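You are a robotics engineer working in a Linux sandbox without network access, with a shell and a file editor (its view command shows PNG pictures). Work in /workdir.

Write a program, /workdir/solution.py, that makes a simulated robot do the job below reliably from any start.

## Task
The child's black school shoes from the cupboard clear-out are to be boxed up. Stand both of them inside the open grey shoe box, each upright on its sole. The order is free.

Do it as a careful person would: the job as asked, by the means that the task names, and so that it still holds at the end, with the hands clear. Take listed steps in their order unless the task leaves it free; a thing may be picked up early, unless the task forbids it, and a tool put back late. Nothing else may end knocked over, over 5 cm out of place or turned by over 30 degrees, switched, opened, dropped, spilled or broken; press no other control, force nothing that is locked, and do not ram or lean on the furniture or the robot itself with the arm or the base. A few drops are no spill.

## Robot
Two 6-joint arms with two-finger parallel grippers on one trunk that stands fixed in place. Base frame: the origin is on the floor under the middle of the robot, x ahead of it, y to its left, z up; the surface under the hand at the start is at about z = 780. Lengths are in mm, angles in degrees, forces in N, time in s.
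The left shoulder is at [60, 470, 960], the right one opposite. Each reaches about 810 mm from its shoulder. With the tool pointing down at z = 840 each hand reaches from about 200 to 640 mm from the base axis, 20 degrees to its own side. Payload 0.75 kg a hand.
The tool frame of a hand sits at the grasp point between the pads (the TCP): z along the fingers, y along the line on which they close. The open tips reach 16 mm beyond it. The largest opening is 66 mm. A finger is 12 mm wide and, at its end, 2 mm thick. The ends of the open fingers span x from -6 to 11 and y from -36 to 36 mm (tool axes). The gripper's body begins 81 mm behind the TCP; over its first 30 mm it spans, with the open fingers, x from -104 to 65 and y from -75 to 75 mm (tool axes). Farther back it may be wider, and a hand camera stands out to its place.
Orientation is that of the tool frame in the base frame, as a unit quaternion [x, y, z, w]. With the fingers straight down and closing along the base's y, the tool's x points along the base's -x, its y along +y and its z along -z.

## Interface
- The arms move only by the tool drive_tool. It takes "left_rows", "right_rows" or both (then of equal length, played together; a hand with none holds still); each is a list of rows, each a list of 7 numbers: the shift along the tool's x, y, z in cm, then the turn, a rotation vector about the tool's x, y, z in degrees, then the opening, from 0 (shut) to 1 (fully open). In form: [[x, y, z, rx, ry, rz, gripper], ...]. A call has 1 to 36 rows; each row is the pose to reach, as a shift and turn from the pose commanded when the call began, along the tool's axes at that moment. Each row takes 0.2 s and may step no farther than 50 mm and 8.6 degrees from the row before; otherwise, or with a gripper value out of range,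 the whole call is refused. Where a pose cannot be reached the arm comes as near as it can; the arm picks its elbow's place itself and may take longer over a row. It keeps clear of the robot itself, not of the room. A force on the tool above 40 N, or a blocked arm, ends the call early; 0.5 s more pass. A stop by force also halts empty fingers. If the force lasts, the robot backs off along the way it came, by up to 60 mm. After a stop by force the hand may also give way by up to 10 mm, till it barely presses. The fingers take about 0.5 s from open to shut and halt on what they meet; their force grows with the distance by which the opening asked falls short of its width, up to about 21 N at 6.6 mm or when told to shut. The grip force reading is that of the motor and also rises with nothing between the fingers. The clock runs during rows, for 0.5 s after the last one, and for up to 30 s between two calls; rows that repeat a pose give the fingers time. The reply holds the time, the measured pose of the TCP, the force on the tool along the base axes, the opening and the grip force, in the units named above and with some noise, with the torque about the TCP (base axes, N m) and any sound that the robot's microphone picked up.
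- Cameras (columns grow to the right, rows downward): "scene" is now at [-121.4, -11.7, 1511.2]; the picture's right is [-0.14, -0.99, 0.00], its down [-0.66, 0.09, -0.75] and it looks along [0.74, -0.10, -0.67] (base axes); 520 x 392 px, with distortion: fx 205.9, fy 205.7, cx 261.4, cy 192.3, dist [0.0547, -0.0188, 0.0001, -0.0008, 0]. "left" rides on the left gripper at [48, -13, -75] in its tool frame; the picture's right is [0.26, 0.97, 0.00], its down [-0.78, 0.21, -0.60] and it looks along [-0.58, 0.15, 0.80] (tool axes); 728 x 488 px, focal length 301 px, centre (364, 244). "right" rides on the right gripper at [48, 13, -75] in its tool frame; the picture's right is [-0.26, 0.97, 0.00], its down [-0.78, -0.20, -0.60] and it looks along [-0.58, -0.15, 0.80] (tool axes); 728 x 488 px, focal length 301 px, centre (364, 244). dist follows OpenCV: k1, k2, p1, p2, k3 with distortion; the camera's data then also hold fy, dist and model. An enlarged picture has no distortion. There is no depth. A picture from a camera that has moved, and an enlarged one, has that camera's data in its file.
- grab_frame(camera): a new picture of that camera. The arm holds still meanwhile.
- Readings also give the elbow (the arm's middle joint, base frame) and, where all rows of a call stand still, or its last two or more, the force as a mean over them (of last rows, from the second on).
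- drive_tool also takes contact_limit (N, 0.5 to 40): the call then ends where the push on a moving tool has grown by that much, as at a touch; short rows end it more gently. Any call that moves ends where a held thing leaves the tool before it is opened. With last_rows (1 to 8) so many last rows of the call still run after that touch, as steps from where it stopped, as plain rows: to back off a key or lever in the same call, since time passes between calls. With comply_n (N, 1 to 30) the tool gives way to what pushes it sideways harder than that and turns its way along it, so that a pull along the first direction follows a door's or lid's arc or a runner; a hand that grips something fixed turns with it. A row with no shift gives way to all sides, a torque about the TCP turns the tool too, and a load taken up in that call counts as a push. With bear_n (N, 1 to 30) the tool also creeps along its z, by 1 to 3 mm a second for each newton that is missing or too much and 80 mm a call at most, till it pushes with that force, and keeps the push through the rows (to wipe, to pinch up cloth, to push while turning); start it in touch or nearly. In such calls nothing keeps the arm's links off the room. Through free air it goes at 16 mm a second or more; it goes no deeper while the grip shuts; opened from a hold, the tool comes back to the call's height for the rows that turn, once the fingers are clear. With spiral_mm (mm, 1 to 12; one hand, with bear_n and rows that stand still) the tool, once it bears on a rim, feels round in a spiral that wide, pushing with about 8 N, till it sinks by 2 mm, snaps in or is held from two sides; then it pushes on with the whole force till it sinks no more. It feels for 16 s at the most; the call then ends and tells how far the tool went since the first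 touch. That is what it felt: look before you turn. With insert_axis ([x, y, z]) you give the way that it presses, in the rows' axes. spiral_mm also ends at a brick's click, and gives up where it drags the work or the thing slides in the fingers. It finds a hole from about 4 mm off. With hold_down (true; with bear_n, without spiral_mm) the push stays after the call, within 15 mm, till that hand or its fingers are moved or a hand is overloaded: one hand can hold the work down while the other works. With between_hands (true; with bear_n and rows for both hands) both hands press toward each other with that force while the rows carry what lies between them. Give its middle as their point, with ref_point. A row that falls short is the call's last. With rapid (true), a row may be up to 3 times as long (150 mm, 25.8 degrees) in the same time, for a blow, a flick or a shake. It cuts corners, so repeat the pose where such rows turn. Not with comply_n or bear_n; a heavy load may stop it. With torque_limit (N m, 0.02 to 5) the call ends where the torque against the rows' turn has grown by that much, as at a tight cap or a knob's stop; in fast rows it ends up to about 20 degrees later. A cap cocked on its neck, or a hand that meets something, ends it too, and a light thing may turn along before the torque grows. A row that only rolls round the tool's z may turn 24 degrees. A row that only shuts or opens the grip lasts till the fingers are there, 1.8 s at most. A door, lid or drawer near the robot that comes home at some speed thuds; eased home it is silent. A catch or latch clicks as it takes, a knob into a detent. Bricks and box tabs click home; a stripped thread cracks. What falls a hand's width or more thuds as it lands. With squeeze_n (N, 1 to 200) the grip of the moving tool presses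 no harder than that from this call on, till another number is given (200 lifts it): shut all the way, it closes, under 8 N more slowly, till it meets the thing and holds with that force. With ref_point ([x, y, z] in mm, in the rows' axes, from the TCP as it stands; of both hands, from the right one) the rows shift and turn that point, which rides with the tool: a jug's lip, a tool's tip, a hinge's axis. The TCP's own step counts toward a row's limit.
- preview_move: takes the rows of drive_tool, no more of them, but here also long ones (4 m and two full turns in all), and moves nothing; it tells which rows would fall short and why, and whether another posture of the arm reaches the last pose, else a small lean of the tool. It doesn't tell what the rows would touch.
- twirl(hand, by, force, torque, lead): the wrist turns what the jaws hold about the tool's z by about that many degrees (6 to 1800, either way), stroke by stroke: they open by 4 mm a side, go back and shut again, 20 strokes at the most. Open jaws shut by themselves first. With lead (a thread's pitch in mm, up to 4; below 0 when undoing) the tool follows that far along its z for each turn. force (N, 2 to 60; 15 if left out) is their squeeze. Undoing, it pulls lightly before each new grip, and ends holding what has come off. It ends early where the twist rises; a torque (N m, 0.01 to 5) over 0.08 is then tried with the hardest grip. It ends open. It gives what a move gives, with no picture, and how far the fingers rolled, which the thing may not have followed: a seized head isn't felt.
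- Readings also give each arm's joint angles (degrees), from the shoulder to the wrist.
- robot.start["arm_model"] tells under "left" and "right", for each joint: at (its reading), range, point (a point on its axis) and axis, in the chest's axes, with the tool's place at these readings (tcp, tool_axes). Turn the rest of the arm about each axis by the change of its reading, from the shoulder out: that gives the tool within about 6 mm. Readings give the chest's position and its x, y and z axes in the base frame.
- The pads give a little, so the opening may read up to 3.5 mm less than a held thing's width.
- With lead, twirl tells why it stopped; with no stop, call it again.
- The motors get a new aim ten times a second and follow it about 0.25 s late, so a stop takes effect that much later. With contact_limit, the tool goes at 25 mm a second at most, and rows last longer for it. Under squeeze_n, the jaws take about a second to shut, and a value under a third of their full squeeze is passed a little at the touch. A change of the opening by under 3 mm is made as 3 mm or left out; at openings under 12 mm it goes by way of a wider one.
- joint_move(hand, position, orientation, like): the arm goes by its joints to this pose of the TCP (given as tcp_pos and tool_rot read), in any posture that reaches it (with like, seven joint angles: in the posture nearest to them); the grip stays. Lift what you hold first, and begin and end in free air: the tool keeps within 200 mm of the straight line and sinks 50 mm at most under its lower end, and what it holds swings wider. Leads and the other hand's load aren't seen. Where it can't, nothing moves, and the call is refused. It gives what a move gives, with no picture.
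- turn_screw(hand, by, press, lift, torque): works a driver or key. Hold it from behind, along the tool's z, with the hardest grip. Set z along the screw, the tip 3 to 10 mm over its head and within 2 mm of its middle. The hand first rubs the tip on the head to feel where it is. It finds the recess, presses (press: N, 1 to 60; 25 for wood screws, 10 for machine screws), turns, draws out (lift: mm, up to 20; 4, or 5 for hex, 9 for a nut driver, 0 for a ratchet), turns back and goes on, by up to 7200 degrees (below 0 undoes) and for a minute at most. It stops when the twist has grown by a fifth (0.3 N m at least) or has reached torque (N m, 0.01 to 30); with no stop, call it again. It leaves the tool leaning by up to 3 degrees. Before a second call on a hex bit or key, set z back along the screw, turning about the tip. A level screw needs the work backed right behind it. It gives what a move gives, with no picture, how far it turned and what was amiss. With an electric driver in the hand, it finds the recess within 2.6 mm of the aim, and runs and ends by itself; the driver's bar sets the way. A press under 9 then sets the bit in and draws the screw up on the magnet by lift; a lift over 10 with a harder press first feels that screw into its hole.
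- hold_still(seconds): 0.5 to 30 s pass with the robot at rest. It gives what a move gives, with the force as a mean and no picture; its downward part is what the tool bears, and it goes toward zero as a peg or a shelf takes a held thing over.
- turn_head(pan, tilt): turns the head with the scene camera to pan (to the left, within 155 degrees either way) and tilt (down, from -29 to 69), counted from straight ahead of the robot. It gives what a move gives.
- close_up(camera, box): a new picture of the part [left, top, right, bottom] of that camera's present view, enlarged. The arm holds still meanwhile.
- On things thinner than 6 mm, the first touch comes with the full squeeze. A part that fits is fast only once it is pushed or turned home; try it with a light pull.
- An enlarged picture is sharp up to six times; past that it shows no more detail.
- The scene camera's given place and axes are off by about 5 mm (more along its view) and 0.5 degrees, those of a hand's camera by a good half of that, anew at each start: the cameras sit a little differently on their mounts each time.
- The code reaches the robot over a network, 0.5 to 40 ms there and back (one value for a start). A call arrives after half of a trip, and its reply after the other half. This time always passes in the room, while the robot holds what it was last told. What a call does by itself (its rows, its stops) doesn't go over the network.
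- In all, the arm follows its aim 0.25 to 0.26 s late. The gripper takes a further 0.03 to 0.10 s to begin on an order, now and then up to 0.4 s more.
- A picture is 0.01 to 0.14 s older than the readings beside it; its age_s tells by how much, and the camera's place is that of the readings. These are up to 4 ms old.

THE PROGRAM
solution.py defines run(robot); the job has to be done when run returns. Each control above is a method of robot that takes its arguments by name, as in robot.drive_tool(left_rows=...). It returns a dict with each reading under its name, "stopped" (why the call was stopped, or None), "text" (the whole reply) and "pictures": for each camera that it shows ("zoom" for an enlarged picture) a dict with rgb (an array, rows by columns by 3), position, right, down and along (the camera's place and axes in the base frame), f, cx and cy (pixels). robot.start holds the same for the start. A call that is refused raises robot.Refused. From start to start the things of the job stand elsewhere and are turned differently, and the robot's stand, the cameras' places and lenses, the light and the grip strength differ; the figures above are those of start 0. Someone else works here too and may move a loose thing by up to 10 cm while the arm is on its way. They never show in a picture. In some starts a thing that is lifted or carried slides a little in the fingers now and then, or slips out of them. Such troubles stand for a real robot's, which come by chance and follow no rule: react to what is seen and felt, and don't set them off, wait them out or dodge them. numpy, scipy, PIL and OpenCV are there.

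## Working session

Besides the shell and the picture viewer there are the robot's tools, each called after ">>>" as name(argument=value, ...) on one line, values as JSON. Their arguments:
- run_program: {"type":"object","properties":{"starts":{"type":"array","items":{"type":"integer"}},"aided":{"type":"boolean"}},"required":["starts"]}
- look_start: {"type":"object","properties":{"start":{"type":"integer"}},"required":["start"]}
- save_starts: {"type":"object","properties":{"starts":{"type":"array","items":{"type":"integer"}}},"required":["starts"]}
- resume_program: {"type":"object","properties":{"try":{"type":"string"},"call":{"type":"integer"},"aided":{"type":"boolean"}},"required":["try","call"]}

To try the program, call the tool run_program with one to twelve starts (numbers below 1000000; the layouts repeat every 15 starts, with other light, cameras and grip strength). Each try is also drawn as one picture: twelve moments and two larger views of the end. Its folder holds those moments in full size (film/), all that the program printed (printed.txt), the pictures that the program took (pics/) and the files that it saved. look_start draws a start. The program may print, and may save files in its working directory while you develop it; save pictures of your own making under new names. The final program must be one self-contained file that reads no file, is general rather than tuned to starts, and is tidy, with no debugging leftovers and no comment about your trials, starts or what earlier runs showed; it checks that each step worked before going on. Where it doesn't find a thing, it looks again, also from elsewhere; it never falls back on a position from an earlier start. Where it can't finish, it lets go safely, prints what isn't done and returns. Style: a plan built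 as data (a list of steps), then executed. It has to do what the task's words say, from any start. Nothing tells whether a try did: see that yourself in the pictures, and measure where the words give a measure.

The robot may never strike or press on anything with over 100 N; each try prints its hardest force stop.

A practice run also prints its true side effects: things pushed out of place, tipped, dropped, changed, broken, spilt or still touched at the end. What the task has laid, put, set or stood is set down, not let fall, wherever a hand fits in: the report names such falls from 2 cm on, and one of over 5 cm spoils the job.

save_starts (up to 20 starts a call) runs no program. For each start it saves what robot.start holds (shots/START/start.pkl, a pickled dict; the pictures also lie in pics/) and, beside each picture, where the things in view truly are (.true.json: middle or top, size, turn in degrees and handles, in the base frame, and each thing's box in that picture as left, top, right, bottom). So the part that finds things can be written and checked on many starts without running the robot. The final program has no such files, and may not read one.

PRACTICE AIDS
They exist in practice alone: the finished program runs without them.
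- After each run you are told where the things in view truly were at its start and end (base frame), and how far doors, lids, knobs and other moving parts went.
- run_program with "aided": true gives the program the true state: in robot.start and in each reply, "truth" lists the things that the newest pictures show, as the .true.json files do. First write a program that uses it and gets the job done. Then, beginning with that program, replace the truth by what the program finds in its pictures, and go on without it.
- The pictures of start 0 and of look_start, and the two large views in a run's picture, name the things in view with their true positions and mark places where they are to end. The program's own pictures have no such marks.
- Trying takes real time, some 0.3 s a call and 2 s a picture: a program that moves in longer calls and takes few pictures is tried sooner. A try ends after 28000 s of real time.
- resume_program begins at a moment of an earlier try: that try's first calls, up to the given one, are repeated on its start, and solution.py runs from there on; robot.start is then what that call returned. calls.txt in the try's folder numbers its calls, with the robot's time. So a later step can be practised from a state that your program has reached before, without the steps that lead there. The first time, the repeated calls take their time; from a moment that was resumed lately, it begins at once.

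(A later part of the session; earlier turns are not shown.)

View /workdir/dev/a.png

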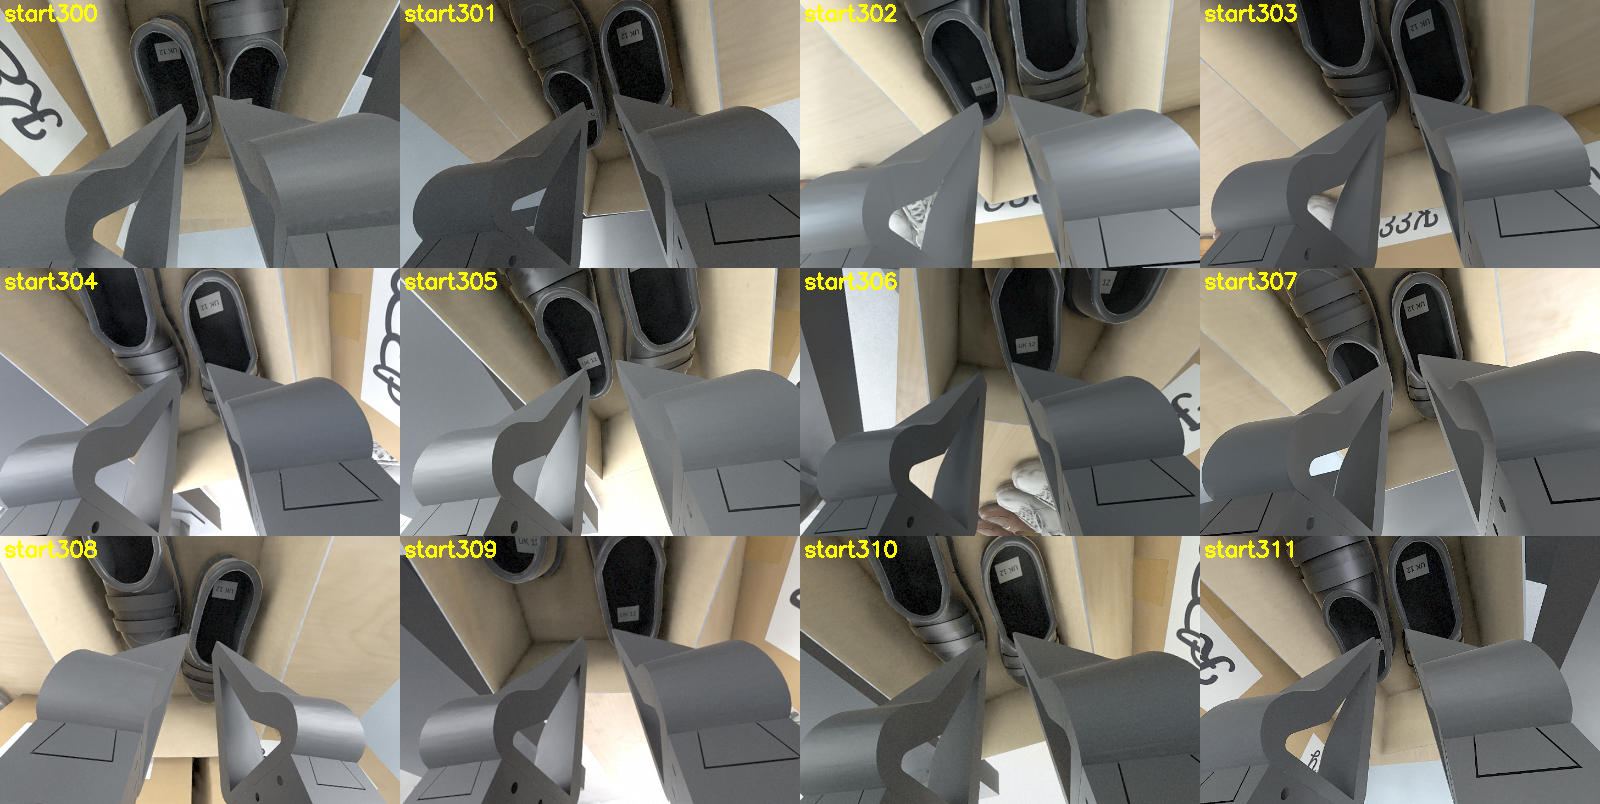

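View /workdir/runs/034_start305/film.png

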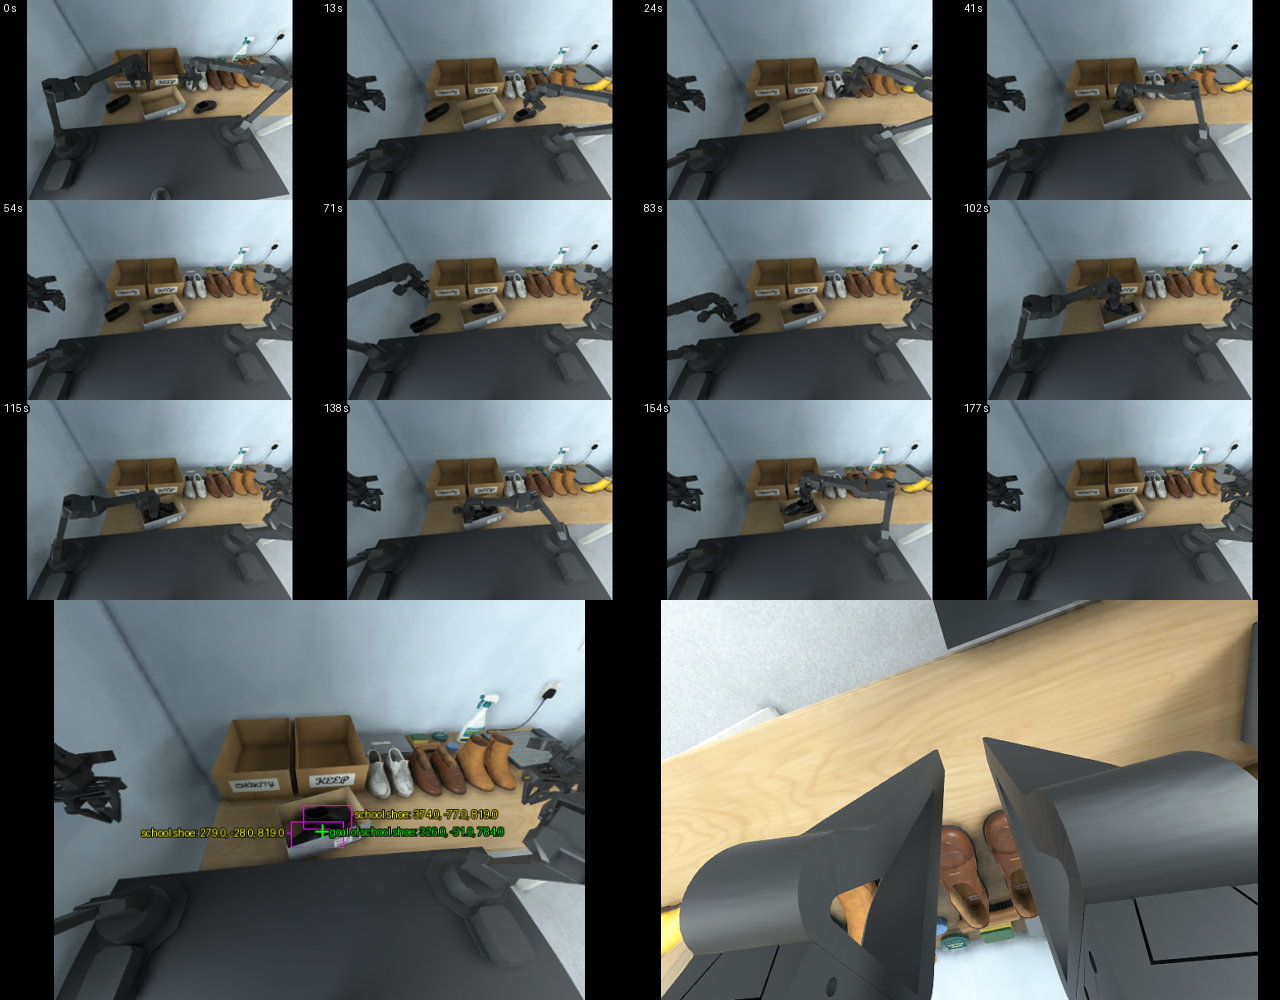

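```bash
cd /workdir/runs/034_start305; awk '$2>88 && $2<130' calls.txt | tr '\n' ';'; echo; ls pics | grep png | sed -n '38,70p' | tr '\n' ' '
```

```text
89 88.2 s drive_tool;90 89.3 s drive_tool;91 90.2 s drive_tool;92 91.6 s drive_tool;93 91.6 s grab_frame;94 95.0 s drive_tool;95 95.0 s grab_frame;96 95.0 s close_up;97 97.3 s drive_tool;98 97.3 s grab_frame;99 97.3 s close_up;100 99.5 s drive_tool;101 99.5 s grab_frame;102 99.5 s close_up;103 102.3 s drive_tool;104 102.3 s grab_frame;105 102.4 s close_up;106 105.2 s drive_tool;107 106.4 s drive_tool;108 107.5 s drive_tool;109 108.4 s drive_tool;110 109.3 s drive_tool;111 110.0 s drive_tool;112 110.0 s grab_frame;113 110.1 s close_up;114 112.8 s drive_tool;115 114.0 s drive_tool;116 114.7 s drive_tool;117 116.4 s drive_tool;118 117.7 s drive_tool;119 119.4 s drive_tool;120 122.5 s drive_tool;121 122.6 s close_up;122 122.6 s close_up;123 122.6 s close_up;124 122.6 s close_up;125 122.7 s close_up;126 122.8 s close_up;127 127.5 s drive_tool;128 127.5 s grab_frame;129 128.7 s drive_tool;130 129.8 s drive_tool;
095_left.png 102_left.png 108_left.png 111_left.png 112_zoom.png 114_left.png 115_zoom.png 117_left.png 118_zoom.png 121_left.png 122_zoom.png 130_left.png 131_zoom.png 141_zoom.png 142_zoom.png 143_zoom.png 144_zoom.png 145_zoom.png 146_zoom.png 148_right.png 155_right.png 161_right.png 163_right.png 164_zoom.png 168_right.png 169_zoom.png 176_right.png 177_zoom.png 180_right.png 181_zoom.png 187_right.png 188_zoom.png 196_right.png 
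```

```bash
cd /workdir/runs/034_start305/pics; python3 - <<'EOF'
import cv2,numpy as np,json
N='111_left 112_zoom 114_left 115_zoom 117_left 118_zoom 121_left 122_zoom 130_left 131_zoom 146_zoom 148_right'.split()
ims=[]
for n in N:
    im=cv2.imread(n+'.png'); im=(255*(im/255.)**.6).astype(np.uint8); im=cv2.resize(im,(420,290)); cv2.putText(im,n+' '+str([round(v) for v in json.load(open(n+'.json'))['position']]),(4,20),0,.6,(0,255,255),2); ims.append(im)
cv2.imwrite('/workdir/dev/a.png',np.vstack([np.hstack(ims[i:i+4]) for i in range(0,12,4)]))
EOF
```

```text
(no output)
```

View /workdir/dev/a.png

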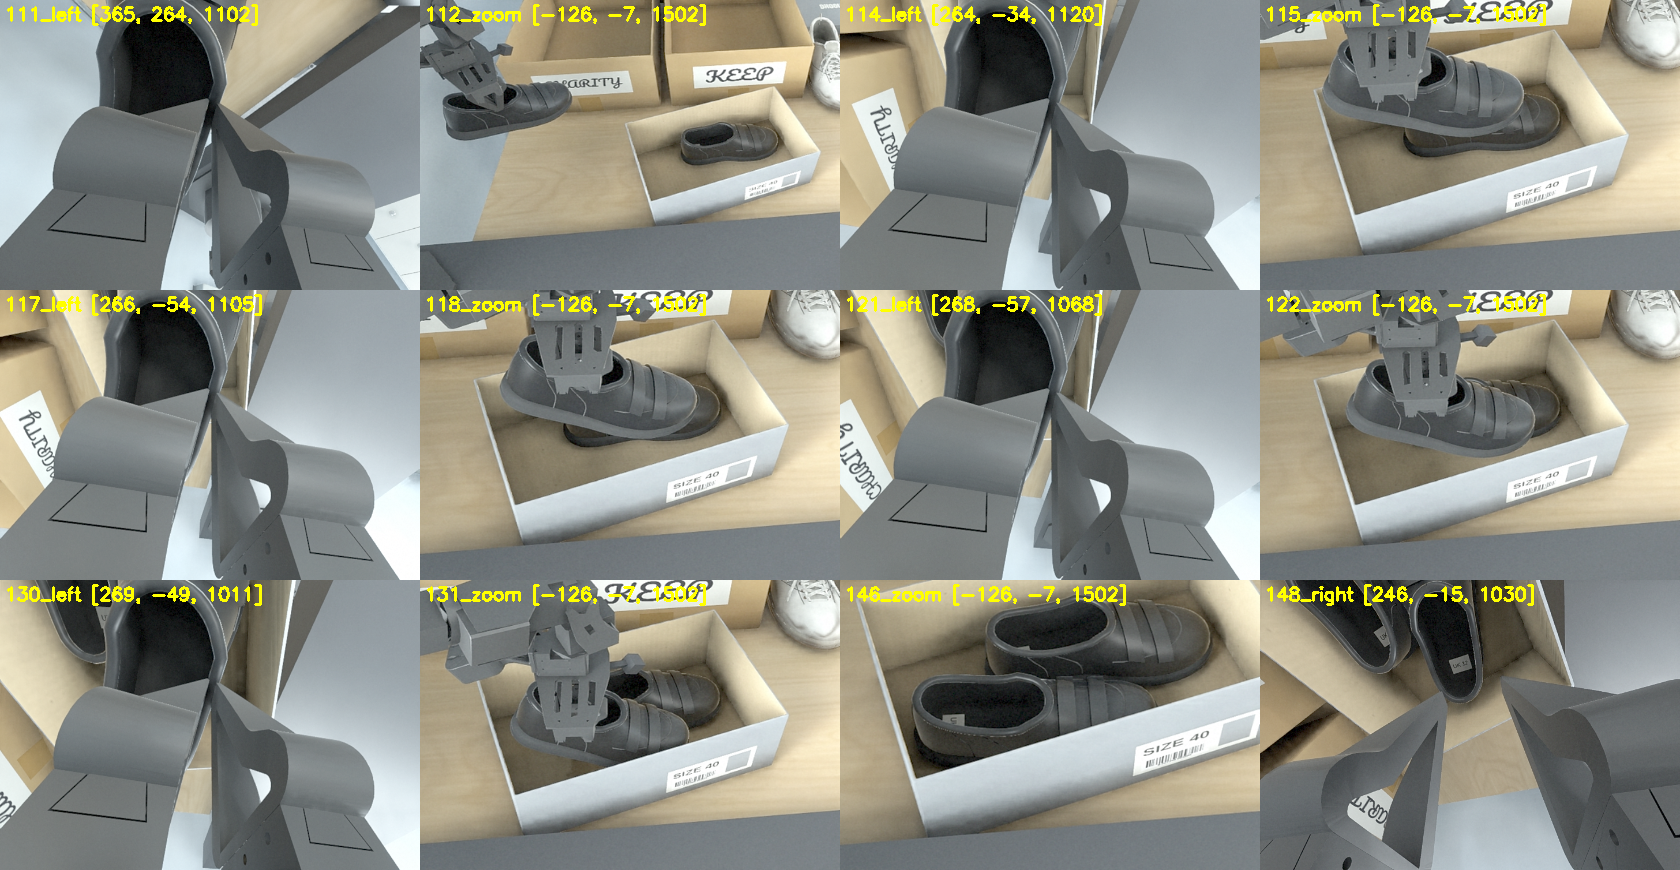

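>>> run_program(starts=[312,313,314,321,336,351,317,322,318,323,319,325])

```text
start 312: the program ran to its end; ended at 167 s after 167 calls; force stops 0; side effects: none; picture: runs/035_start312/film.png
truly, at the start (base frame, mm): school shoe middle [336.0, 286.0, 815.0], turned -15.0 degrees; shoe box top [396.0, -86.0, 784.0], turned 93.0 degrees; school shoe middle [280.0, -410.0, 815.0], turned -84.0 degrees; shoe box middle [396.0, -86.0, 838.0], turned 93.0 degrees; trainer middle [645.0, -396.0, 836.0], turned 179.0 degrees
truly, at the end (base frame, mm): school shoe middle [367.0, -48.0, 819.0], turned -104.0 degrees; school shoe middle [437.0, -124.0, 819.0], turned -96.0 degrees
Setback: the shoe slipped out of the fingers
Setback: the shoe slipped out of the fingers
Both shoes stand in the box.

start 313: the program ran to its end; ended at 126 s after 118 calls; force stops 0; side effects: none; picture: runs/035_start313/film.png
truly, at the start (base frame, mm): school shoe middle [438.0, 297.0, 815.0], turned -10.0 degrees; shoe box top [401.0, -41.0, 784.0], turned 84.0 degrees; school shoe middle [314.0, -415.0, 815.0], turned 100.0 degrees; shoe box middle [401.0, -41.0, 838.0], turned 84.0 degrees; trainer middle [645.0, -346.0, 836.0], turned 179.0 degrees; trainer middle [645.0, -459.0, 836.0], turned -178.0 degrees
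truly, at the end (base frame, mm): school shoe middle [358.0, -70.0, 819.0], turned -89.0 degrees; shoe box top [401.0, -38.0, 784.0], turned 84.0 degrees; school shoe middle [453.0, -13.0, 819.0], turned 88.0 degrees
Both shoes stand in the box.

start 314: the program ran to its end; ended at 107 s after 109 calls; force stops 0; side effects: none; picture: runs/035_start314/film.png
truly, at the start (base frame, mm): school shoe middle [386.0, 205.0, 815.0], turned -124.0 degrees; shoe box top [374.0, -62.0, 784.0], turned -16.0 degrees; school shoe middle [355.0, -424.0, 815.0], turned 64.0 degrees; shoe box middle [374.0, -62.0, 838.0], turned -16.0 degrees; trainer middle [645.0, -396.0, 836.0], turned 179.0 degrees; trainer middle [645.0, -509.0, 836.0], turned -178.0 degrees
truly, at the end (base frame, mm): school shoe middle [328.0, -76.0, 819.0], turned -33.0 degrees; school shoe middle [425.0, -32.0, 819.0], turned -21.0 degrees
Both shoes stand in the box.

start 321: the program ran to its end; ended at 115 s after 111 calls; force stops 0; side effects: none; picture: runs/035_start321/film.png
truly, at the start (base frame, mm): school shoe middle [413.0, 329.0, 815.0], turned 178.0 degrees; shoe box top [382.0, 80.0, 784.0], turned 102.0 degrees; school shoe middle [387.0, -311.0, 815.0], turned 122.0 degrees; shoe box middle [382.0, 80.0, 838.0], turned 102.0 degrees; trainer middle [645.0, -296.0, 836.0], turned 179.0 degrees
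truly, at the end (base frame, mm): school shoe middle [414.0, 125.0, 819.0], turned 110.0 degrees; shoe box top [383.0, 79.0, 784.0], turned 102.0 degrees; school shoe middle [366.0, 31.0, 819.0], turned 121.0 degrees
Both shoes stand in the box.

start 336: the program ran to its end; ended at 115 s after 110 calls; force stops 0; side effects: none; picture: runs/035_start336/film.png
truly, at the start (base frame, mm): school shoe middle [413.0, 329.0, 815.0], turned 178.0 degrees; shoe box top [382.0, 80.0, 784.0], turned 102.0 degrees; school shoe middle [387.0, -311.0, 815.0], turned 122.0 degrees; shoe box middle [382.0, 80.0, 838.0], turned 102.0 degrees; trainer middle [645.0, -296.0, 836.0], turned 179.0 degrees; charity box middle [790.0, 270.0, 865.0], turned -90.0 degrees
truly, at the end (base frame, mm): school shoe middle [412.0, 126.0, 819.0], turned 110.0 degrees; shoe box top [382.0, 80.0, 784.0], turned 102.0 degrees; school shoe middle [366.0, 35.0, 819.0], turned 119.0 degrees
Both shoes stand in the box.

start 351: the program ran to its end; ended at 117 s after 111 calls; force stops 0; side effects: none; picture: runs/035_start351/film.png
truly, at the start (base frame, mm): school shoe middle [413.0, 329.0, 815.0], turned 178.0 degrees; shoe box top [382.0, 80.0, 784.0], turned 102.0 degrees; school shoe middle [387.0, -311.0, 815.0], turned 122.0 degrees; shoe box middle [382.0, 80.0, 838.0], turned 102.0 degrees; trainer middle [645.0, -296.0, 836.0], turned 179.0 degrees
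truly, at the end (base frame, mm): school shoe middle [408.0, 117.0, 819.0], turned 108.0 degrees; shoe box top [381.0, 76.0, 784.0], turned 102.0 degrees; school shoe middle [359.0, 31.0, 819.0], turned 119.0 degrees
Both shoes stand in the box.

start 317: the program ran to its end; ended at 176 s after 168 calls; force stops 0; side effects: none; picture: runs/035_start317/film.png
truly, at the start (base frame, mm): school shoe middle [396.0, 269.0, 815.0], turned -115.0 degrees; shoe box top [388.0, -149.0, 784.0], turned -173.0 degrees; school shoe middle [341.0, -446.0, 815.0], turned -160.0 degrees; shoe box middle [388.0, -149.0, 838.0], turned -173.0 degrees; trainer middle [645.0, -396.0, 836.0], turned 179.0 degrees; trainer middle [645.0, -509.0, 836.0], turned -178.0 degrees
truly, at the end (base frame, mm): school shoe middle [431.0, -181.0, 819.0], turned 14.0 degrees; school shoe middle [358.0, -110.0, 819.0], turned -166.0 degrees
Setback: the shoe is not where it should be
Both shoes stand in the box.

start 322: the program ran to its end; ended at 191 s after 200 calls; force stops 0; side effects: none; picture: runs/035_start322/film.png
truly, at the start (base frame, mm): school shoe middle [431.0, 262.0, 815.0], turned 76.0 degrees; shoe box top [426.0, -139.0, 784.0], turned -172.0 degrees; school shoe middle [353.0, -431.0, 815.0], turned 97.0 degrees; shoe box middle [426.0, -139.0, 838.0], turned -172.0 degrees; trainer middle [695.0, -396.0, 836.0], turned 179.0 degrees; trainer middle [695.0, -509.0, 836.0], turned -178.0 degrees; keep box middle [840.0, -165.0, 865.0], turned -90.0 degrees; smooth leather loafer middle [700.0, -641.0, 823.0], turned 179.0 degrees
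truly, at the end (base frame, mm): school shoe middle [466.0, -172.0, 819.0], turned 16.0 degrees; school shoe middle [399.0, -101.0, 819.0], turned -166.0 degrees
Setback: the shoe is not where it should be
Setback: the shoe slipped out of the fingers
Both shoes stand in the box.

start 318: the program ran to its end; ended at 130 s after 127 calls; force stops 0; side effects: none; picture: runs/035_start318/film.png
truly, at the start (base frame, mm): school shoe middle [534.0, 212.0, 815.0], turned 95.0 degrees; shoe box top [420.0, -52.0, 784.0], turned -7.0 degrees; school shoe middle [383.0, -509.0, 815.0], turned -75.0 degrees; shoe box middle [420.0, -52.0, 838.0], turned -7.0 degrees; trainer middle [695.0, -396.0, 836.0], turned 179.0 degrees; trainer middle [695.0, -509.0, 836.0], turned -178.0 degrees; smooth leather loafer middle [700.0, -641.0, 823.0], turned 179.0 degrees
truly, at the end (base frame, mm): school shoe middle [381.0, -1.0, 819.0], turned -3.0 degrees; shoe box top [423.0, -51.0, 784.0], turned -7.0 degrees; school shoe middle [445.0, -95.0, 819.0], turned 2.0 degrees
Setback: the shoe is not where it should be
Both shoes stand in the box.

start 323: the program ran to its end; ended at 131 s after 128 calls; force stops 0; side effects: none; picture: runs/035_start323/film.png
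truly, at the start (base frame, mm): school shoe middle [488.0, 313.0, 815.0], turned -81.0 degrees; shoe box top [436.0, 52.0, 784.0], turned -172.0 degrees; school shoe middle [464.0, -417.0, 815.0], turned -111.0 degrees; shoe box middle [436.0, 52.0, 838.0], turned -172.0 degrees; trainer middle [695.0, -296.0, 836.0], turned 179.0 degrees; trainer middle [695.0, -409.0, 836.0], turned -178.0 degrees
truly, at the end (base frame, mm): school shoe middle [467.0, 97.0, 819.0], turned -2.0 degrees; shoe box top [438.0, 51.0, 784.0], turned -173.0 degrees; school shoe middle [403.0, 1.0, 819.0], turned 8.0 degrees
Setback: the shoe is not where it should be
Both shoes stand in the box.

start 319: the program ran to its end; ended at 116 s after 127 calls; force stops 0; side effects: none; picture: runs/035_start319/film.png
truly, at the start (base frame, mm): school shoe middle [360.0, 220.0, 815.0], turned -98.0 degrees; shoe box top [335.0, -68.0, 784.0], turned 89.0 degrees; school shoe middle [314.0, -428.0, 815.0], turned -137.0 degrees; shoe box middle [335.0, -68.0, 838.0], turned 89.0 degrees; trainer middle [595.0, -346.0, 836.0], turned 179.0 degrees; trainer middle [595.0, -459.0, 836.0], turned -178.0 degrees; smooth leather loafer middle [600.0, -591.0, 823.0], turned 179.0 degrees; keep box middle [740.0, -115.0, 865.0], turned -90.0 degrees; charity box middle [740.0, 220.0, 865.0], turned -90.0 degrees
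truly, at the end (base frame, mm): school shoe middle [307.0, -25.0, 819.0], turned -107.0 degrees; school shoe middle [378.0, -107.0, 819.0], turned -98.0 degrees
Setback: the shoe is not where it should be
Both shoes stand in the box.

start 325: the program ran to its end; ended at 125 s after 129 calls; force stops 0; side effects: none; picture: runs/035_start325/film.png
truly, at the start (base frame, mm): school shoe middle [438.0, 248.0, 815.0], turned 34.0 degrees; shoe box top [371.0, -117.0, 784.0], turned -89.0 degrees; school shoe middle [401.0, -415.0, 815.0], turned 122.0 degrees; shoe box middle [371.0, -117.0, 838.0], turned -89.0 degrees; trainer middle [645.0, -396.0, 836.0], turned 179.0 degrees; trainer middle [645.0, -509.0, 836.0], turned -178.0 degrees; keep box middle [790.0, -165.0, 865.0], turned -90.0 degrees
truly, at the end (base frame, mm): school shoe middle [342.0, -78.0, 819.0], turned -105.0 degrees; school shoe middle [416.0, -153.0, 819.0], turned -96.0 degrees
Setback: the shoe is not where it should be
Both shoes stand in the box.
```

>>> run_program(starts=[1005,2011,3017,4023,5029,6035,7041,8047,9053,10059,11065,12071])

```text
start 1005: the program ran to its end; ended at 105 s after 108 calls; force stops 0; side effects: none; picture: runs/036_start1005/film.png
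truly, at the start (base frame, mm): school shoe middle [385.0, 275.0, 815.0], turned 169.0 degrees; shoe box top [410.0, -41.0, 784.0], turned -99.0 degrees; school shoe middle [350.0, -331.0, 815.0], turned 150.0 degrees; shoe box middle [410.0, -41.0, 838.0], turned -99.0 degrees; trainer middle [645.0, -346.0, 836.0], turned 179.0 degrees; trainer middle [645.0, -459.0, 836.0], turned -178.0 degrees; charity box middle [790.0, 220.0, 865.0], turned -90.0 degrees; keep box middle [790.0, -115.0, 865.0], turned -90.0 degrees
truly, at the end (base frame, mm): school shoe middle [389.0, 1.0, 819.0], turned -118.0 degrees; school shoe middle [444.0, -86.0, 819.0], turned -107.0 degrees
Both shoes stand in the box.

start 2011: the program ran to its end; ended at 111 s after 113 calls; force stops 0; side effects: none; picture: runs/036_start2011/film.png
truly, at the start (base frame, mm): school shoe middle [422.0, 288.0, 815.0], turned -54.0 degrees; shoe box top [431.0, -8.0, 784.0], turned -3.0 degrees; school shoe middle [435.0, -348.0, 815.0], turned 90.0 degrees; shoe box middle [431.0, -8.0, 838.0], turned -3.0 degrees; trainer middle [695.0, -346.0, 836.0], turned 179.0 degrees; trainer middle [695.0, -459.0, 836.0], turned -178.0 degrees
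truly, at the end (base frame, mm): school shoe middle [468.0, 32.0, 819.0], turned -9.0 degrees; shoe box top [432.0, -10.0, 784.0], turned -3.0 degrees; school shoe middle [394.0, -45.0, 819.0], turned 168.0 degrees
Both shoes stand in the box.

start 3017: the program ran to its end; ended at 155 s after 157 calls; force stops 0; side effects: none; picture: runs/036_start3017/film.png
truly, at the start (base frame, mm): school shoe middle [396.0, 269.0, 815.0], turned -115.0 degrees; shoe box top [388.0, -149.0, 784.0], turned -173.0 degrees; school shoe middle [341.0, -446.0, 815.0], turned -160.0 degrees; trainer middle [645.0, -396.0, 836.0], turned 179.0 degrees; shoe box middle [388.0, -149.0, 838.0], turned -173.0 degrees; trainer middle [645.0, -509.0, 836.0], turned -178.0 degrees; smooth leather loafer middle [650.0, -641.0, 823.0], turned 179.0 degrees; keep box middle [790.0, -165.0, 865.0], turned -90.0 degrees
truly, at the end (base frame, mm): school shoe middle [425.0, -103.0, 819.0], turned 0.0 degrees; shoe box top [394.0, -145.0, 784.0], turned -173.0 degrees; school shoe middle [365.0, -189.0, 819.0], turned 179.0 degrees
Both shoes stand in the box.

start 4023: the program ran to its end; ended at 154 s after 153 calls; force stops 0; side effects: none; picture: runs/036_start4023/film.png
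truly, at the start (base frame, mm): school shoe middle [534.0, 212.0, 815.0], turned 95.0 degrees; shoe box top [420.0, -52.0, 784.0], turned -7.0 degrees; school shoe middle [383.0, -509.0, 815.0], turned -75.0 degrees; shoe box middle [420.0, -52.0, 838.0], turned -7.0 degrees; trainer middle [695.0, -396.0, 836.0], turned 179.0 degrees; trainer middle [695.0, -509.0, 836.0], turned -178.0 degrees
truly, at the end (base frame, mm): school shoe middle [381.0, -5.0, 819.0], turned -5.0 degrees; shoe box top [423.0, -52.0, 784.0], turned -7.0 degrees; school shoe middle [454.0, -102.0, 819.0], turned 0.0 degrees
Setback: the way down was not free
Setback: the shoe slipped out of the fingers
Both shoes stand in the box.

start 5029: the program ran to its end; ended at 170 s after 182 calls; force stops 0; side effects: none; picture: runs/036_start5029/film.png
truly, at the start (base frame, mm): school shoe middle [360.0, 220.0, 815.0], turned -98.0 degrees; shoe box top [335.0, -68.0, 784.0], turned 90.0 degrees; school shoe middle [314.0, -427.0, 815.0], turned -137.0 degrees; shoe box middle [335.0, -68.0, 838.0], turned 90.0 degrees; trainer middle [595.0, -346.0, 836.0], turned 179.0 degrees; trainer middle [595.0, -459.0, 836.0], turned -178.0 degrees; smooth leather loafer middle [600.0, -591.0, 823.0], turned 179.0 degrees
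truly, at the end (base frame, mm): school shoe middle [311.0, -28.0, 819.0], turned -107.0 degrees; shoe box top [336.0, -71.0, 784.0], turned 89.0 degrees; school shoe middle [380.0, -109.0, 819.0], turned -98.0 degrees
Setback: the shoe slipped out of the fingers
Setback: the shoe slipped out of the fingers
Setback: the shoe slipped out of the fingers
Both shoes stand in the box.

start 6035: the program ran to its end; ended at 123 s after 130 calls; force stops 0; side effects: none; picture: runs/036_start6035/film.png
truly, at the start (base frame, mm): school shoe middle [381.0, 292.0, 815.0], turned -46.0 degrees; shoe box top [325.0, -51.0, 784.0], turned -75.0 degrees; school shoe middle [288.0, -400.0, 815.0], turned -70.0 degrees; shoe box middle [325.0, -51.0, 838.0], turned -75.0 degrees; trainer middle [595.0, -346.0, 836.0], turned 179.0 degrees; trainer middle [595.0, -459.0, 836.0], turned -178.0 degrees; keep box middle [740.0, -115.0, 865.0], turned -90.0 degrees; charity box middle [740.0, 220.0, 865.0], turned -90.0 degrees
truly, at the end (base frame, mm): school shoe middle [294.0, -19.0, 819.0], turned -95.0 degrees; school shoe middle [377.0, -76.0, 819.0], turned -84.0 degrees
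Setback: the shoe is not where it should be
Both shoes stand in the box.

start 7041: the program ran to its end; ended at 131 s after 133 calls; force stops 0; side effects: none; picture: runs/036_start7041/film.png
truly, at the start (base frame, mm): school shoe middle [413.0, 329.0, 815.0], turned 178.0 degrees; shoe box top [382.0, 80.0, 784.0], turned 102.0 degrees; school shoe middle [387.0, -311.0, 815.0], turned 122.0 degrees; shoe box middle [382.0, 80.0, 838.0], turned 102.0 degrees
truly, at the end (base frame, mm): school shoe middle [415.0, 123.0, 819.0], turned 109.0 degrees; shoe box top [384.0, 74.0, 784.0], turned 101.0 degrees; school shoe middle [367.0, 27.0, 819.0], turned 117.0 degrees
Setback: the shoe slipped out of the fingers
Both shoes stand in the box.

start 8047: the program ran to its end; ended at 170 s after 173 calls; force stops 0; side effects: none; picture: runs/036_start8047/film.png
truly, at the start (base frame, mm): school shoe middle [431.0, 262.0, 815.0], turned 76.0 degrees; shoe box top [426.0, -139.0, 784.0], turned -172.0 degrees; school shoe middle [353.0, -431.0, 815.0], turned 97.0 degrees; shoe box middle [426.0, -139.0, 838.0], turned -172.0 degrees; trainer middle [695.0, -396.0, 836.0], turned 179.0 degrees; trainer middle [695.0, -509.0, 836.0], turned -178.0 degrees; smooth leather loafer middle [700.0, -641.0, 823.0], turned 179.0 degrees
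truly, at the end (base frame, mm): school shoe middle [453.0, -96.0, 819.0], turned 1.0 degrees; shoe box top [426.0, -139.0, 784.0], turned -172.0 degrees; school shoe middle [392.0, -183.0, 819.0], turned -180.0 degrees
Setback: the shoe is not where it should be
Both shoes stand in the box.

start 9053: the program ran to its end; ended at 112 s after 111 calls; force stops 0; side effects: none; picture: runs/036_start9053/film.png
truly, at the start (base frame, mm): school shoe middle [488.0, 313.0, 815.0], turned -81.0 degrees; shoe box top [436.0, 52.0, 784.0], turned -172.0 degrees; school shoe middle [464.0, -417.0, 815.0], turned -111.0 degrees; shoe box middle [436.0, 52.0, 838.0], turned -172.0 degrees; trainer middle [695.0, -296.0, 836.0], turned 179.0 degrees; trainer middle [695.0, -409.0, 836.0], turned -178.0 degrees
truly, at the end (base frame, mm): school shoe middle [467.0, 99.0, 819.0], turned 0.0 degrees; shoe box top [436.0, 52.0, 784.0], turned -172.0 degrees; school shoe middle [399.0, 3.0, 819.0], turned 7.0 degrees
Both shoes stand in the box.

start 10059: the program ran to its end; ended at 100 s after 108 calls; force stops 0; side effects: none; picture: runs/036_start10059/film.png
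truly, at the start (base frame, mm): school shoe middle [345.0, 307.0, 815.0], turned -21.0 degrees; shoe box top [407.0, 14.0, 784.0], turned -105.0 degrees; school shoe middle [360.0, -391.0, 815.0], turned 151.0 degrees; shoe box middle [407.0, 14.0, 838.0], turned -105.0 degrees; trainer middle [645.0, -296.0, 836.0], turned 179.0 degrees; trainer middle [645.0, -409.0, 836.0], turned -178.0 degrees
truly, at the end (base frame, mm): school shoe middle [373.0, 65.0, 819.0], turned 68.0 degrees; shoe box top [407.0, 14.0, 784.0], turned -105.0 degrees; school shoe middle [439.0, -35.0, 819.0], turned 79.0 degrees
Both shoes stand in the box.

start 11065: the program ran to its end; ended at 207 s after 211 calls; force stops 0; side effects: none; picture: runs/036_start11065/film.png
truly, at the start (base frame, mm): school shoe middle [438.0, 248.0, 815.0], turned 34.0 degrees; shoe box top [371.0, -117.0, 784.0], turned -89.0 degrees; school shoe middle [401.0, -415.0, 815.0], turned 122.0 degrees; shoe box middle [371.0, -117.0, 838.0], turned -89.0 degrees; trainer middle [645.0, -396.0, 836.0], turned 179.0 degrees; trainer middle [645.0, -509.0, 836.0], turned -178.0 degrees; keep box middle [790.0, -165.0, 865.0], turned -90.0 degrees; smooth leather loafer middle [650.0, -641.0, 823.0], turned 179.0 degrees
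truly, at the end (base frame, mm): school shoe middle [343.0, -77.0, 819.0], turned -105.0 degrees; school shoe middle [413.0, -155.0, 819.0], turned -96.0 degrees
Setback: the way down was not free
Setback: the shoe slipped out of the fingers
Setback: the shoe slipped out of the fingers
Setback: the shoe slipped out of the fingers
Both shoes stand in the box.

start 12071: the program ran to its end; ended at 103 s after 107 calls; force stops 0; side effects: none; picture: runs/036_start12071/film.png
truly, at the start (base frame, mm): school shoe middle [422.0, 331.0, 815.0], turned -44.0 degrees; shoe box top [371.0, -4.0, 784.0], turned -77.0 degrees; school shoe middle [333.0, -381.0, 815.0], turned 51.0 degrees; shoe box middle [371.0, -4.0, 838.0], turned -77.0 degrees; trainer middle [645.0, -296.0, 836.0], turned 179.0 degrees; trainer middle [645.0, -409.0, 836.0], turned -178.0 degrees; keep box middle [790.0, -65.0, 865.0], turned -90.0 degrees
truly, at the end (base frame, mm): school shoe middle [418.0, -28.0, 819.0], turned -83.0 degrees; shoe box top [372.0, -4.0, 784.0], turned -77.0 degrees; school shoe middle [331.0, 23.0, 819.0], turned 95.0 degrees
Both shoes stand in the box.
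```

```bash
cd /workdir && md5sum solution.py && ls && ls -d tries/03[56]* 2>/dev/null | head -40; cat dev/ends.py
```

```text
d0097cf5fa5846fdfbac5d65f4c22faa  solution.py
dev
pics
runs
shots
solution.py
start0
import glob,sys,cv2,numpy as np
ims=[]
for d in sorted(glob.glob(f'../runs/{sys.argv[1]}')):
    P=sorted(glob.glob(d+'/pics/*.png')); h=[p for p in P if 'left' in p or 'right' in p][-1]; z=P[-1]
    pair=[]
    for p in (h,):
        im=cv2.imread(p); im=(255*(im/255.)**.6).astype(np.uint8); im=cv2.resize(im,(400,268)); cv2.putText(im,d.split('_')[-1],(4,20),0,.7,(0,255,255),2); ims.append(im)
while len(ims)%4: ims.append(0*ims[0])
cv2.imwrite('a.png',np.vstack([np.hstack(ims[i:i+4]) for i in range(0,len(ims),4)]))
```

```bash
cd /workdir/dev && python3 ends.py '035_*' && cp a.png e035.png && python3 ends.py '036_*' && cp a.png e036.png && ls ../runs | tail -30; for s in 4023 11065; do echo == $s; cat ../runs/036_*$s/printed.txt; done
```

```text
034_start306
034_start307
034_start308
034_start309
034_start310
034_start311
035_start312
035_start313
035_start314
035_start317
035_start318
035_start319
035_start321
035_start322
035_start323
035_start325
035_start336
035_start351
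036_start1005
036_start10059
036_start11065
036_start12071
036_start2011
036_start3017
036_start4023
036_start5029
036_start6035
036_start7041
036_start8047
036_start9053
== 4023
Setback: the way down was not free
Setback: the shoe slipped out of the fingers
Both shoes stand in the box.
== 11065
Setback: the way down was not free
Setback: the shoe slipped out of the fingers
Setback: the shoe slipped out of the fingers
Setback: the shoe slipped out of the fingers
Both shoes stand in the box.
```

View /workdir/dev/e035.png

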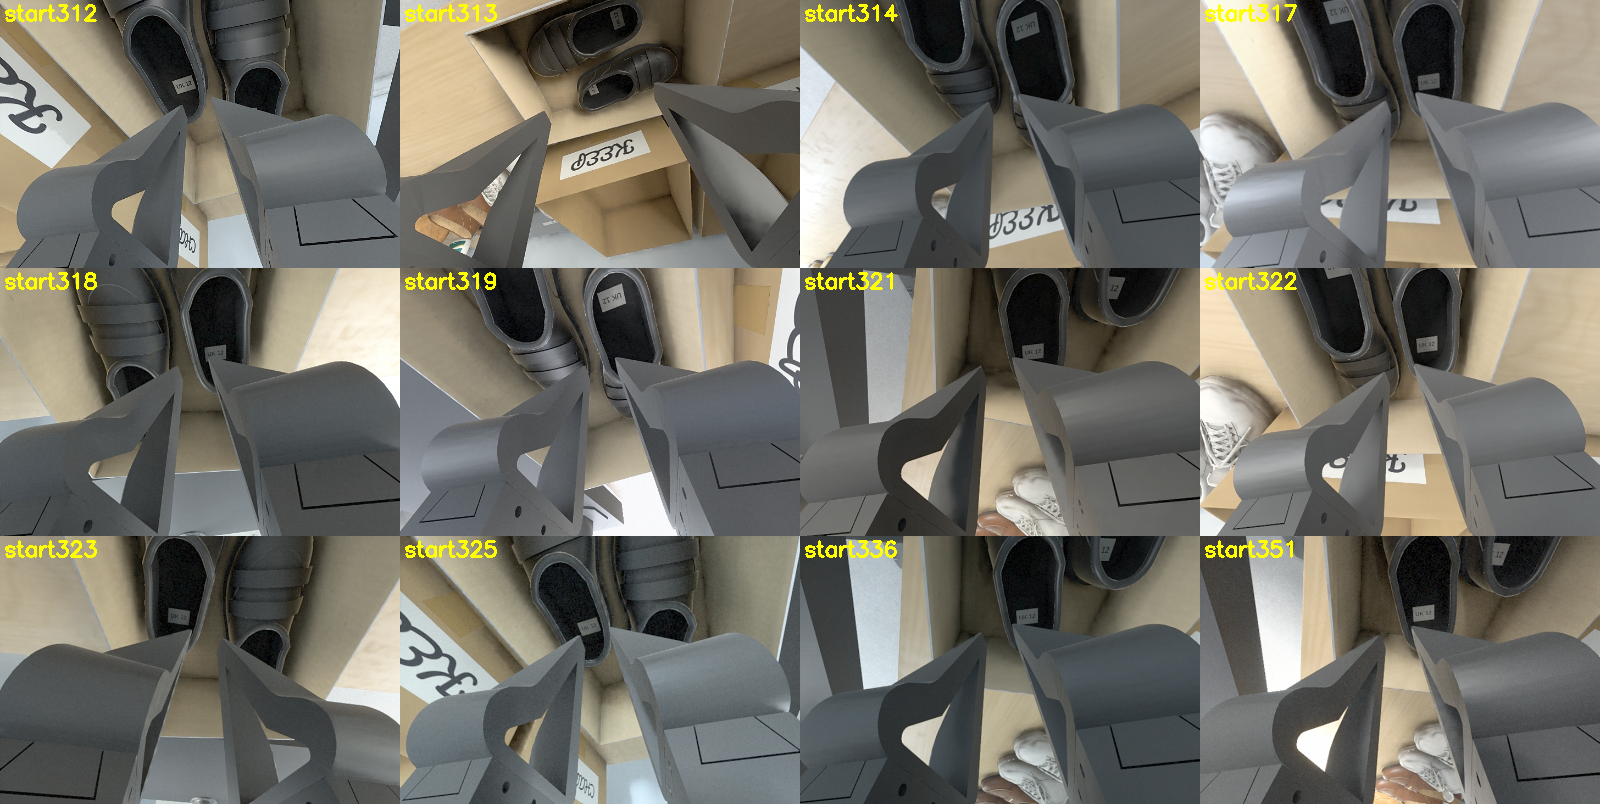

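View /workdir/dev/e036.png

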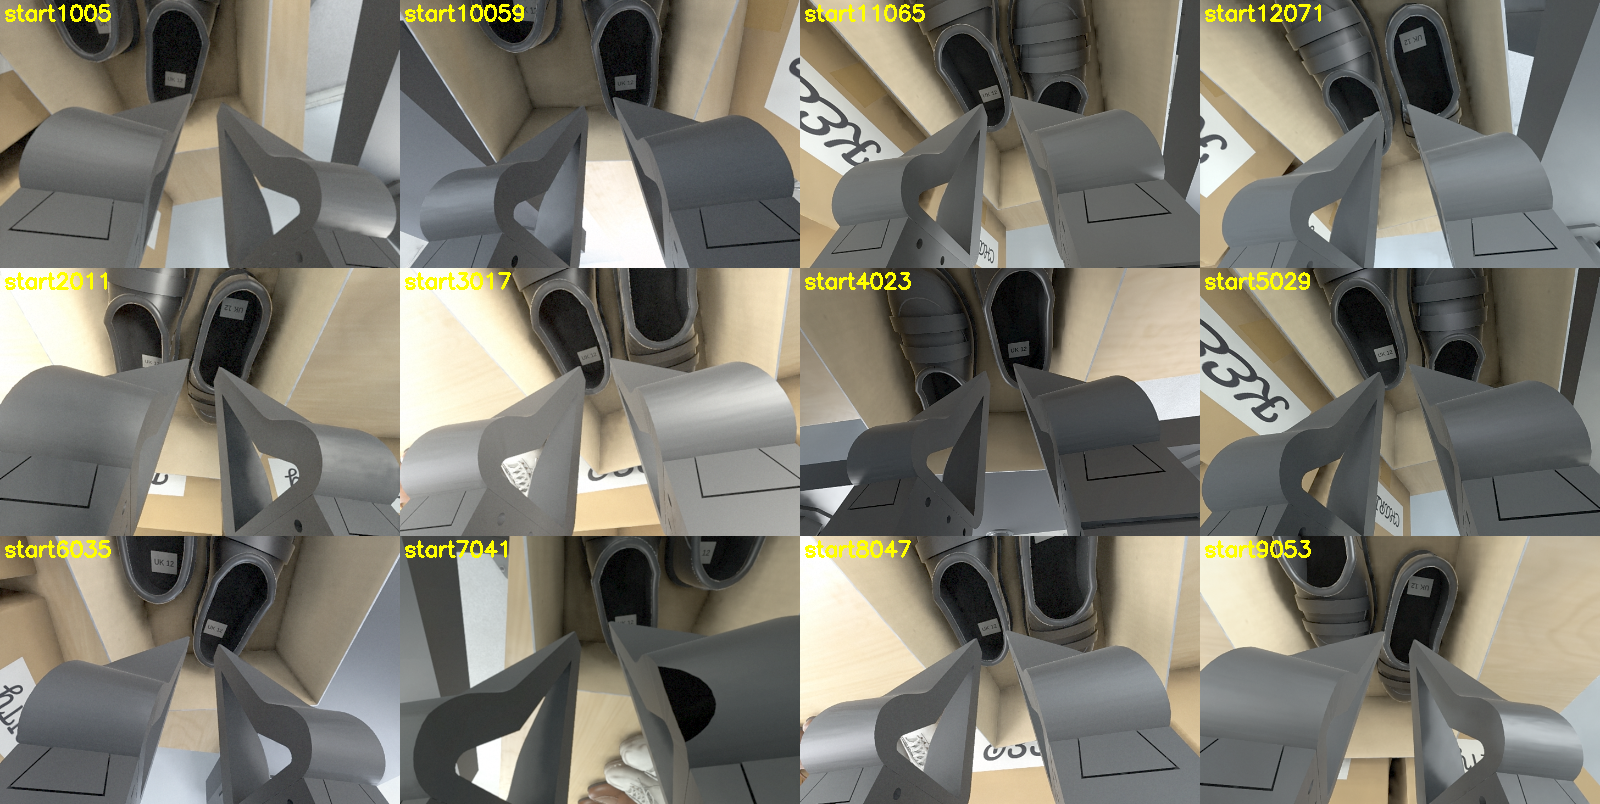

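```bash
cd /workdir && grep -n "way down was not free" -B32 -A8 solution.py | head -120; for s in 4023 11065; do echo == $s; ls runs/036_start$s; head -40 runs/036_start$s/calls.txt | cut -c1-220; ls runs/036_start$s/pics | grep png | head -40 | tr '\n' ' '; done
```

```text
639-        return None
640-
641-    def drive(self, path, **limits):
642-        rows = [[*(row[:3, 3] / 10), *turn_of(row), self.opening / FULL_OPENING] for row in inverse(path[0]) @ path[1:]]
643-        reply = call(self.robot, "drive_tool", **{f"{self.hand}_rows": rows}, **limits)
644-        self.take_readings(reply)
645-        stopped = reply["stopped"]
646-        if not stopped:
647-            self.aim = path[-1]
648-        elif "measured" in stopped:
649-            self.aim = self.as_read
650-        else:
651-            passed = [self.between(a, b, share) for a, b in zip(path, path[1:]) for share in np.linspace(0, 1, 9)]
652-            self.aim = min(passed, key=lambda tool: np.linalg.norm(tool[:3, 3] - self.as_read[:3, 3]))
653-        if not within(self.aim, self.as_read, 35, 10):
654-            self.aim = self.as_read
655-            return stopped or "the arm fell short"
656-        return stopped
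657-
658-    def set_fingers(self, opening):
659-        self.opening = opening
660-        self.drive([self.aim] * 4)
661-
662-    def descend(self, target, height):
663-        """Comes along the fingers to that height over the target, in stages that each correct what the last left."""
664-        for _ in range(20):
665-            level = (target - self.tool.pose)[:3, 3] @ target[:3, 2]
666-            if level < height + 2.5:
667-                return
668-            self.move(backed_off(target, max(level - 18, height)), exactly=True, step=7)
669-            if self.force[2] > BLOCKED_FORCE or self.opening == 0 and self.width < LEAST_HELD_WIDTH:
670-                break
671:        raise Setback("the way down was not free" if self.width > LEAST_HELD_WIDTH else "the shoe slipped out")
672-
673-    def touch_down(self, target):
674-        """Goes down till the load rests, at about the target, and stops pressing."""
675-        for limit in (8, 35):
676-            if self.tool.pose[2, 3] > target[2, 3] + 5:
677-                self.move(shifted(target, z=-10), exactly=True, step=4, contact_limit=limit)
678-                self.move(self.tool.pose)
679-
== 4023
calls.txt
film
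film.png
pics
printed.txt
solution.py
1 3.0 s drive_tool
2 5.7 s drive_tool
3 6.9 s turn_head
4 6.9 s grab_frame
5 7.0 s close_up
6 7.0 s close_up
7 7.1 s close_up
8 7.5 s close_up
9 7.7 s close_up
10 8.1 s close_up
11 12.1 s drive_tool
12 12.1 s grab_frame
13 13.3 s drive_tool
14 14.4 s drive_tool
15 15.6 s drive_tool
16 16.7 s drive_tool
17 17.6 s drive_tool
18 17.6 s grab_frame
19 19.5 s drive_tool
20 20.6 s drive_tool
21 21.7 s drive_tool
22 22.5 s drive_tool
23 24.8 s drive_tool
24 27.7 s drive_tool
25 27.8 s close_up
26 27.8 s close_up
27 27.9 s close_up
28 27.9 s close_up
29 28.0 s close_up
30 28.2 s close_up
31 28.4 s close_up
32 32.3 s drive_tool
33 32.3 s grab_frame
34 33.7 s drive_tool
35 34.9 s drive_tool
36 36.0 s drive_tool
37 37.1 s drive_tool
38 38.0 s drive_tool
39 38.1 s grab_frame
40 39.3 s drive_tool
000_left.png 000_right.png 000_scene.png 005_scene.png 006_zoom.png 007_zoom.png 008_zoom.png 009_zoom.png 010_zoom.png 011_zoom.png 014_left.png 021_left.png 029_zoom.png 030_zoom.png 031_zoom.png 032_zoom.png 033_zoom.png 034_zoom.png 035_zoom.png 038_left.png 045_left.png 050_left.png 053_left.png 054_zoom.png 056_left.png 057_zoom.png 064_left.png 065_zoom.png 069_left.png 070_zoom.png 074_left.png 075_zoom.png 083_left.png 084_zoom.png 090_right.png 097_right.png 103_right.png 107_right.png 108_zoom.png 112_zoom.png == 11065
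calls.txt
film
film.png
pics
printed.txt
solution.py
1 3.0 s drive_tool
2 4.1 s drive_tool
3 6.8 s drive_tool
4 7.9 s turn_head
5 7.9 s grab_frame
6 8.0 s close_up
7 8.0 s close_up
8 8.1 s close_up
9 8.5 s close_up
10 8.7 s close_up
11 9.3 s close_up
12 14.6 s drive_tool
13 14.6 s grab_frame
14 15.8 s drive_tool
15 16.9 s drive_tool
16 18.1 s drive_tool
17 19.3 s drive_tool
18 19.3 s grab_frame
19 20.9 s drive_tool
20 22.0 s drive_tool
21 22.9 s drive_tool
22 23.9 s drive_tool
23 24.8 s drive_tool
24 27.1 s drive_tool
25 31.7 s drive_tool
26 31.8 s close_up
27 31.8 s close_up
28 31.8 s close_up
29 31.9 s close_up
30 32.0 s close_up
31 32.1 s close_up
32 32.4 s close_up
33 37.3 s drive_tool
34 37.3 s grab_frame
35 38.5 s drive_tool
36 39.6 s drive_tool
37 40.8 s drive_tool
38 41.9 s drive_tool
39 42.8 s drive_tool
40 42.9 s grab_frame
000_left.png 000_right.png 000_scene.png 006_scene.png 007_zoom.png 008_zoom.png 009_zoom.png 010_zoom.png 011_zoom.png 012_zoom.png 015_left.png 020_left.png 030_zoom.png 031_zoom.png 032_zoom.png 033_zoom.png 034_zoom.png 035_zoom.png 036_zoom.png 039_left.png 046_left.png 052_left.png 055_left.png 056_zoom.png 060_zoom.png 061_zoom.png 062_zoom.png 063_zoom.png 064_zoom.png 065_zoom.png 066_zoom.png 069_left.png 076_left.png 081_left.png 084_left.png 085_zoom.png 089_left.png 090_zoom.png 096_left.png 097_zoom.png 
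```

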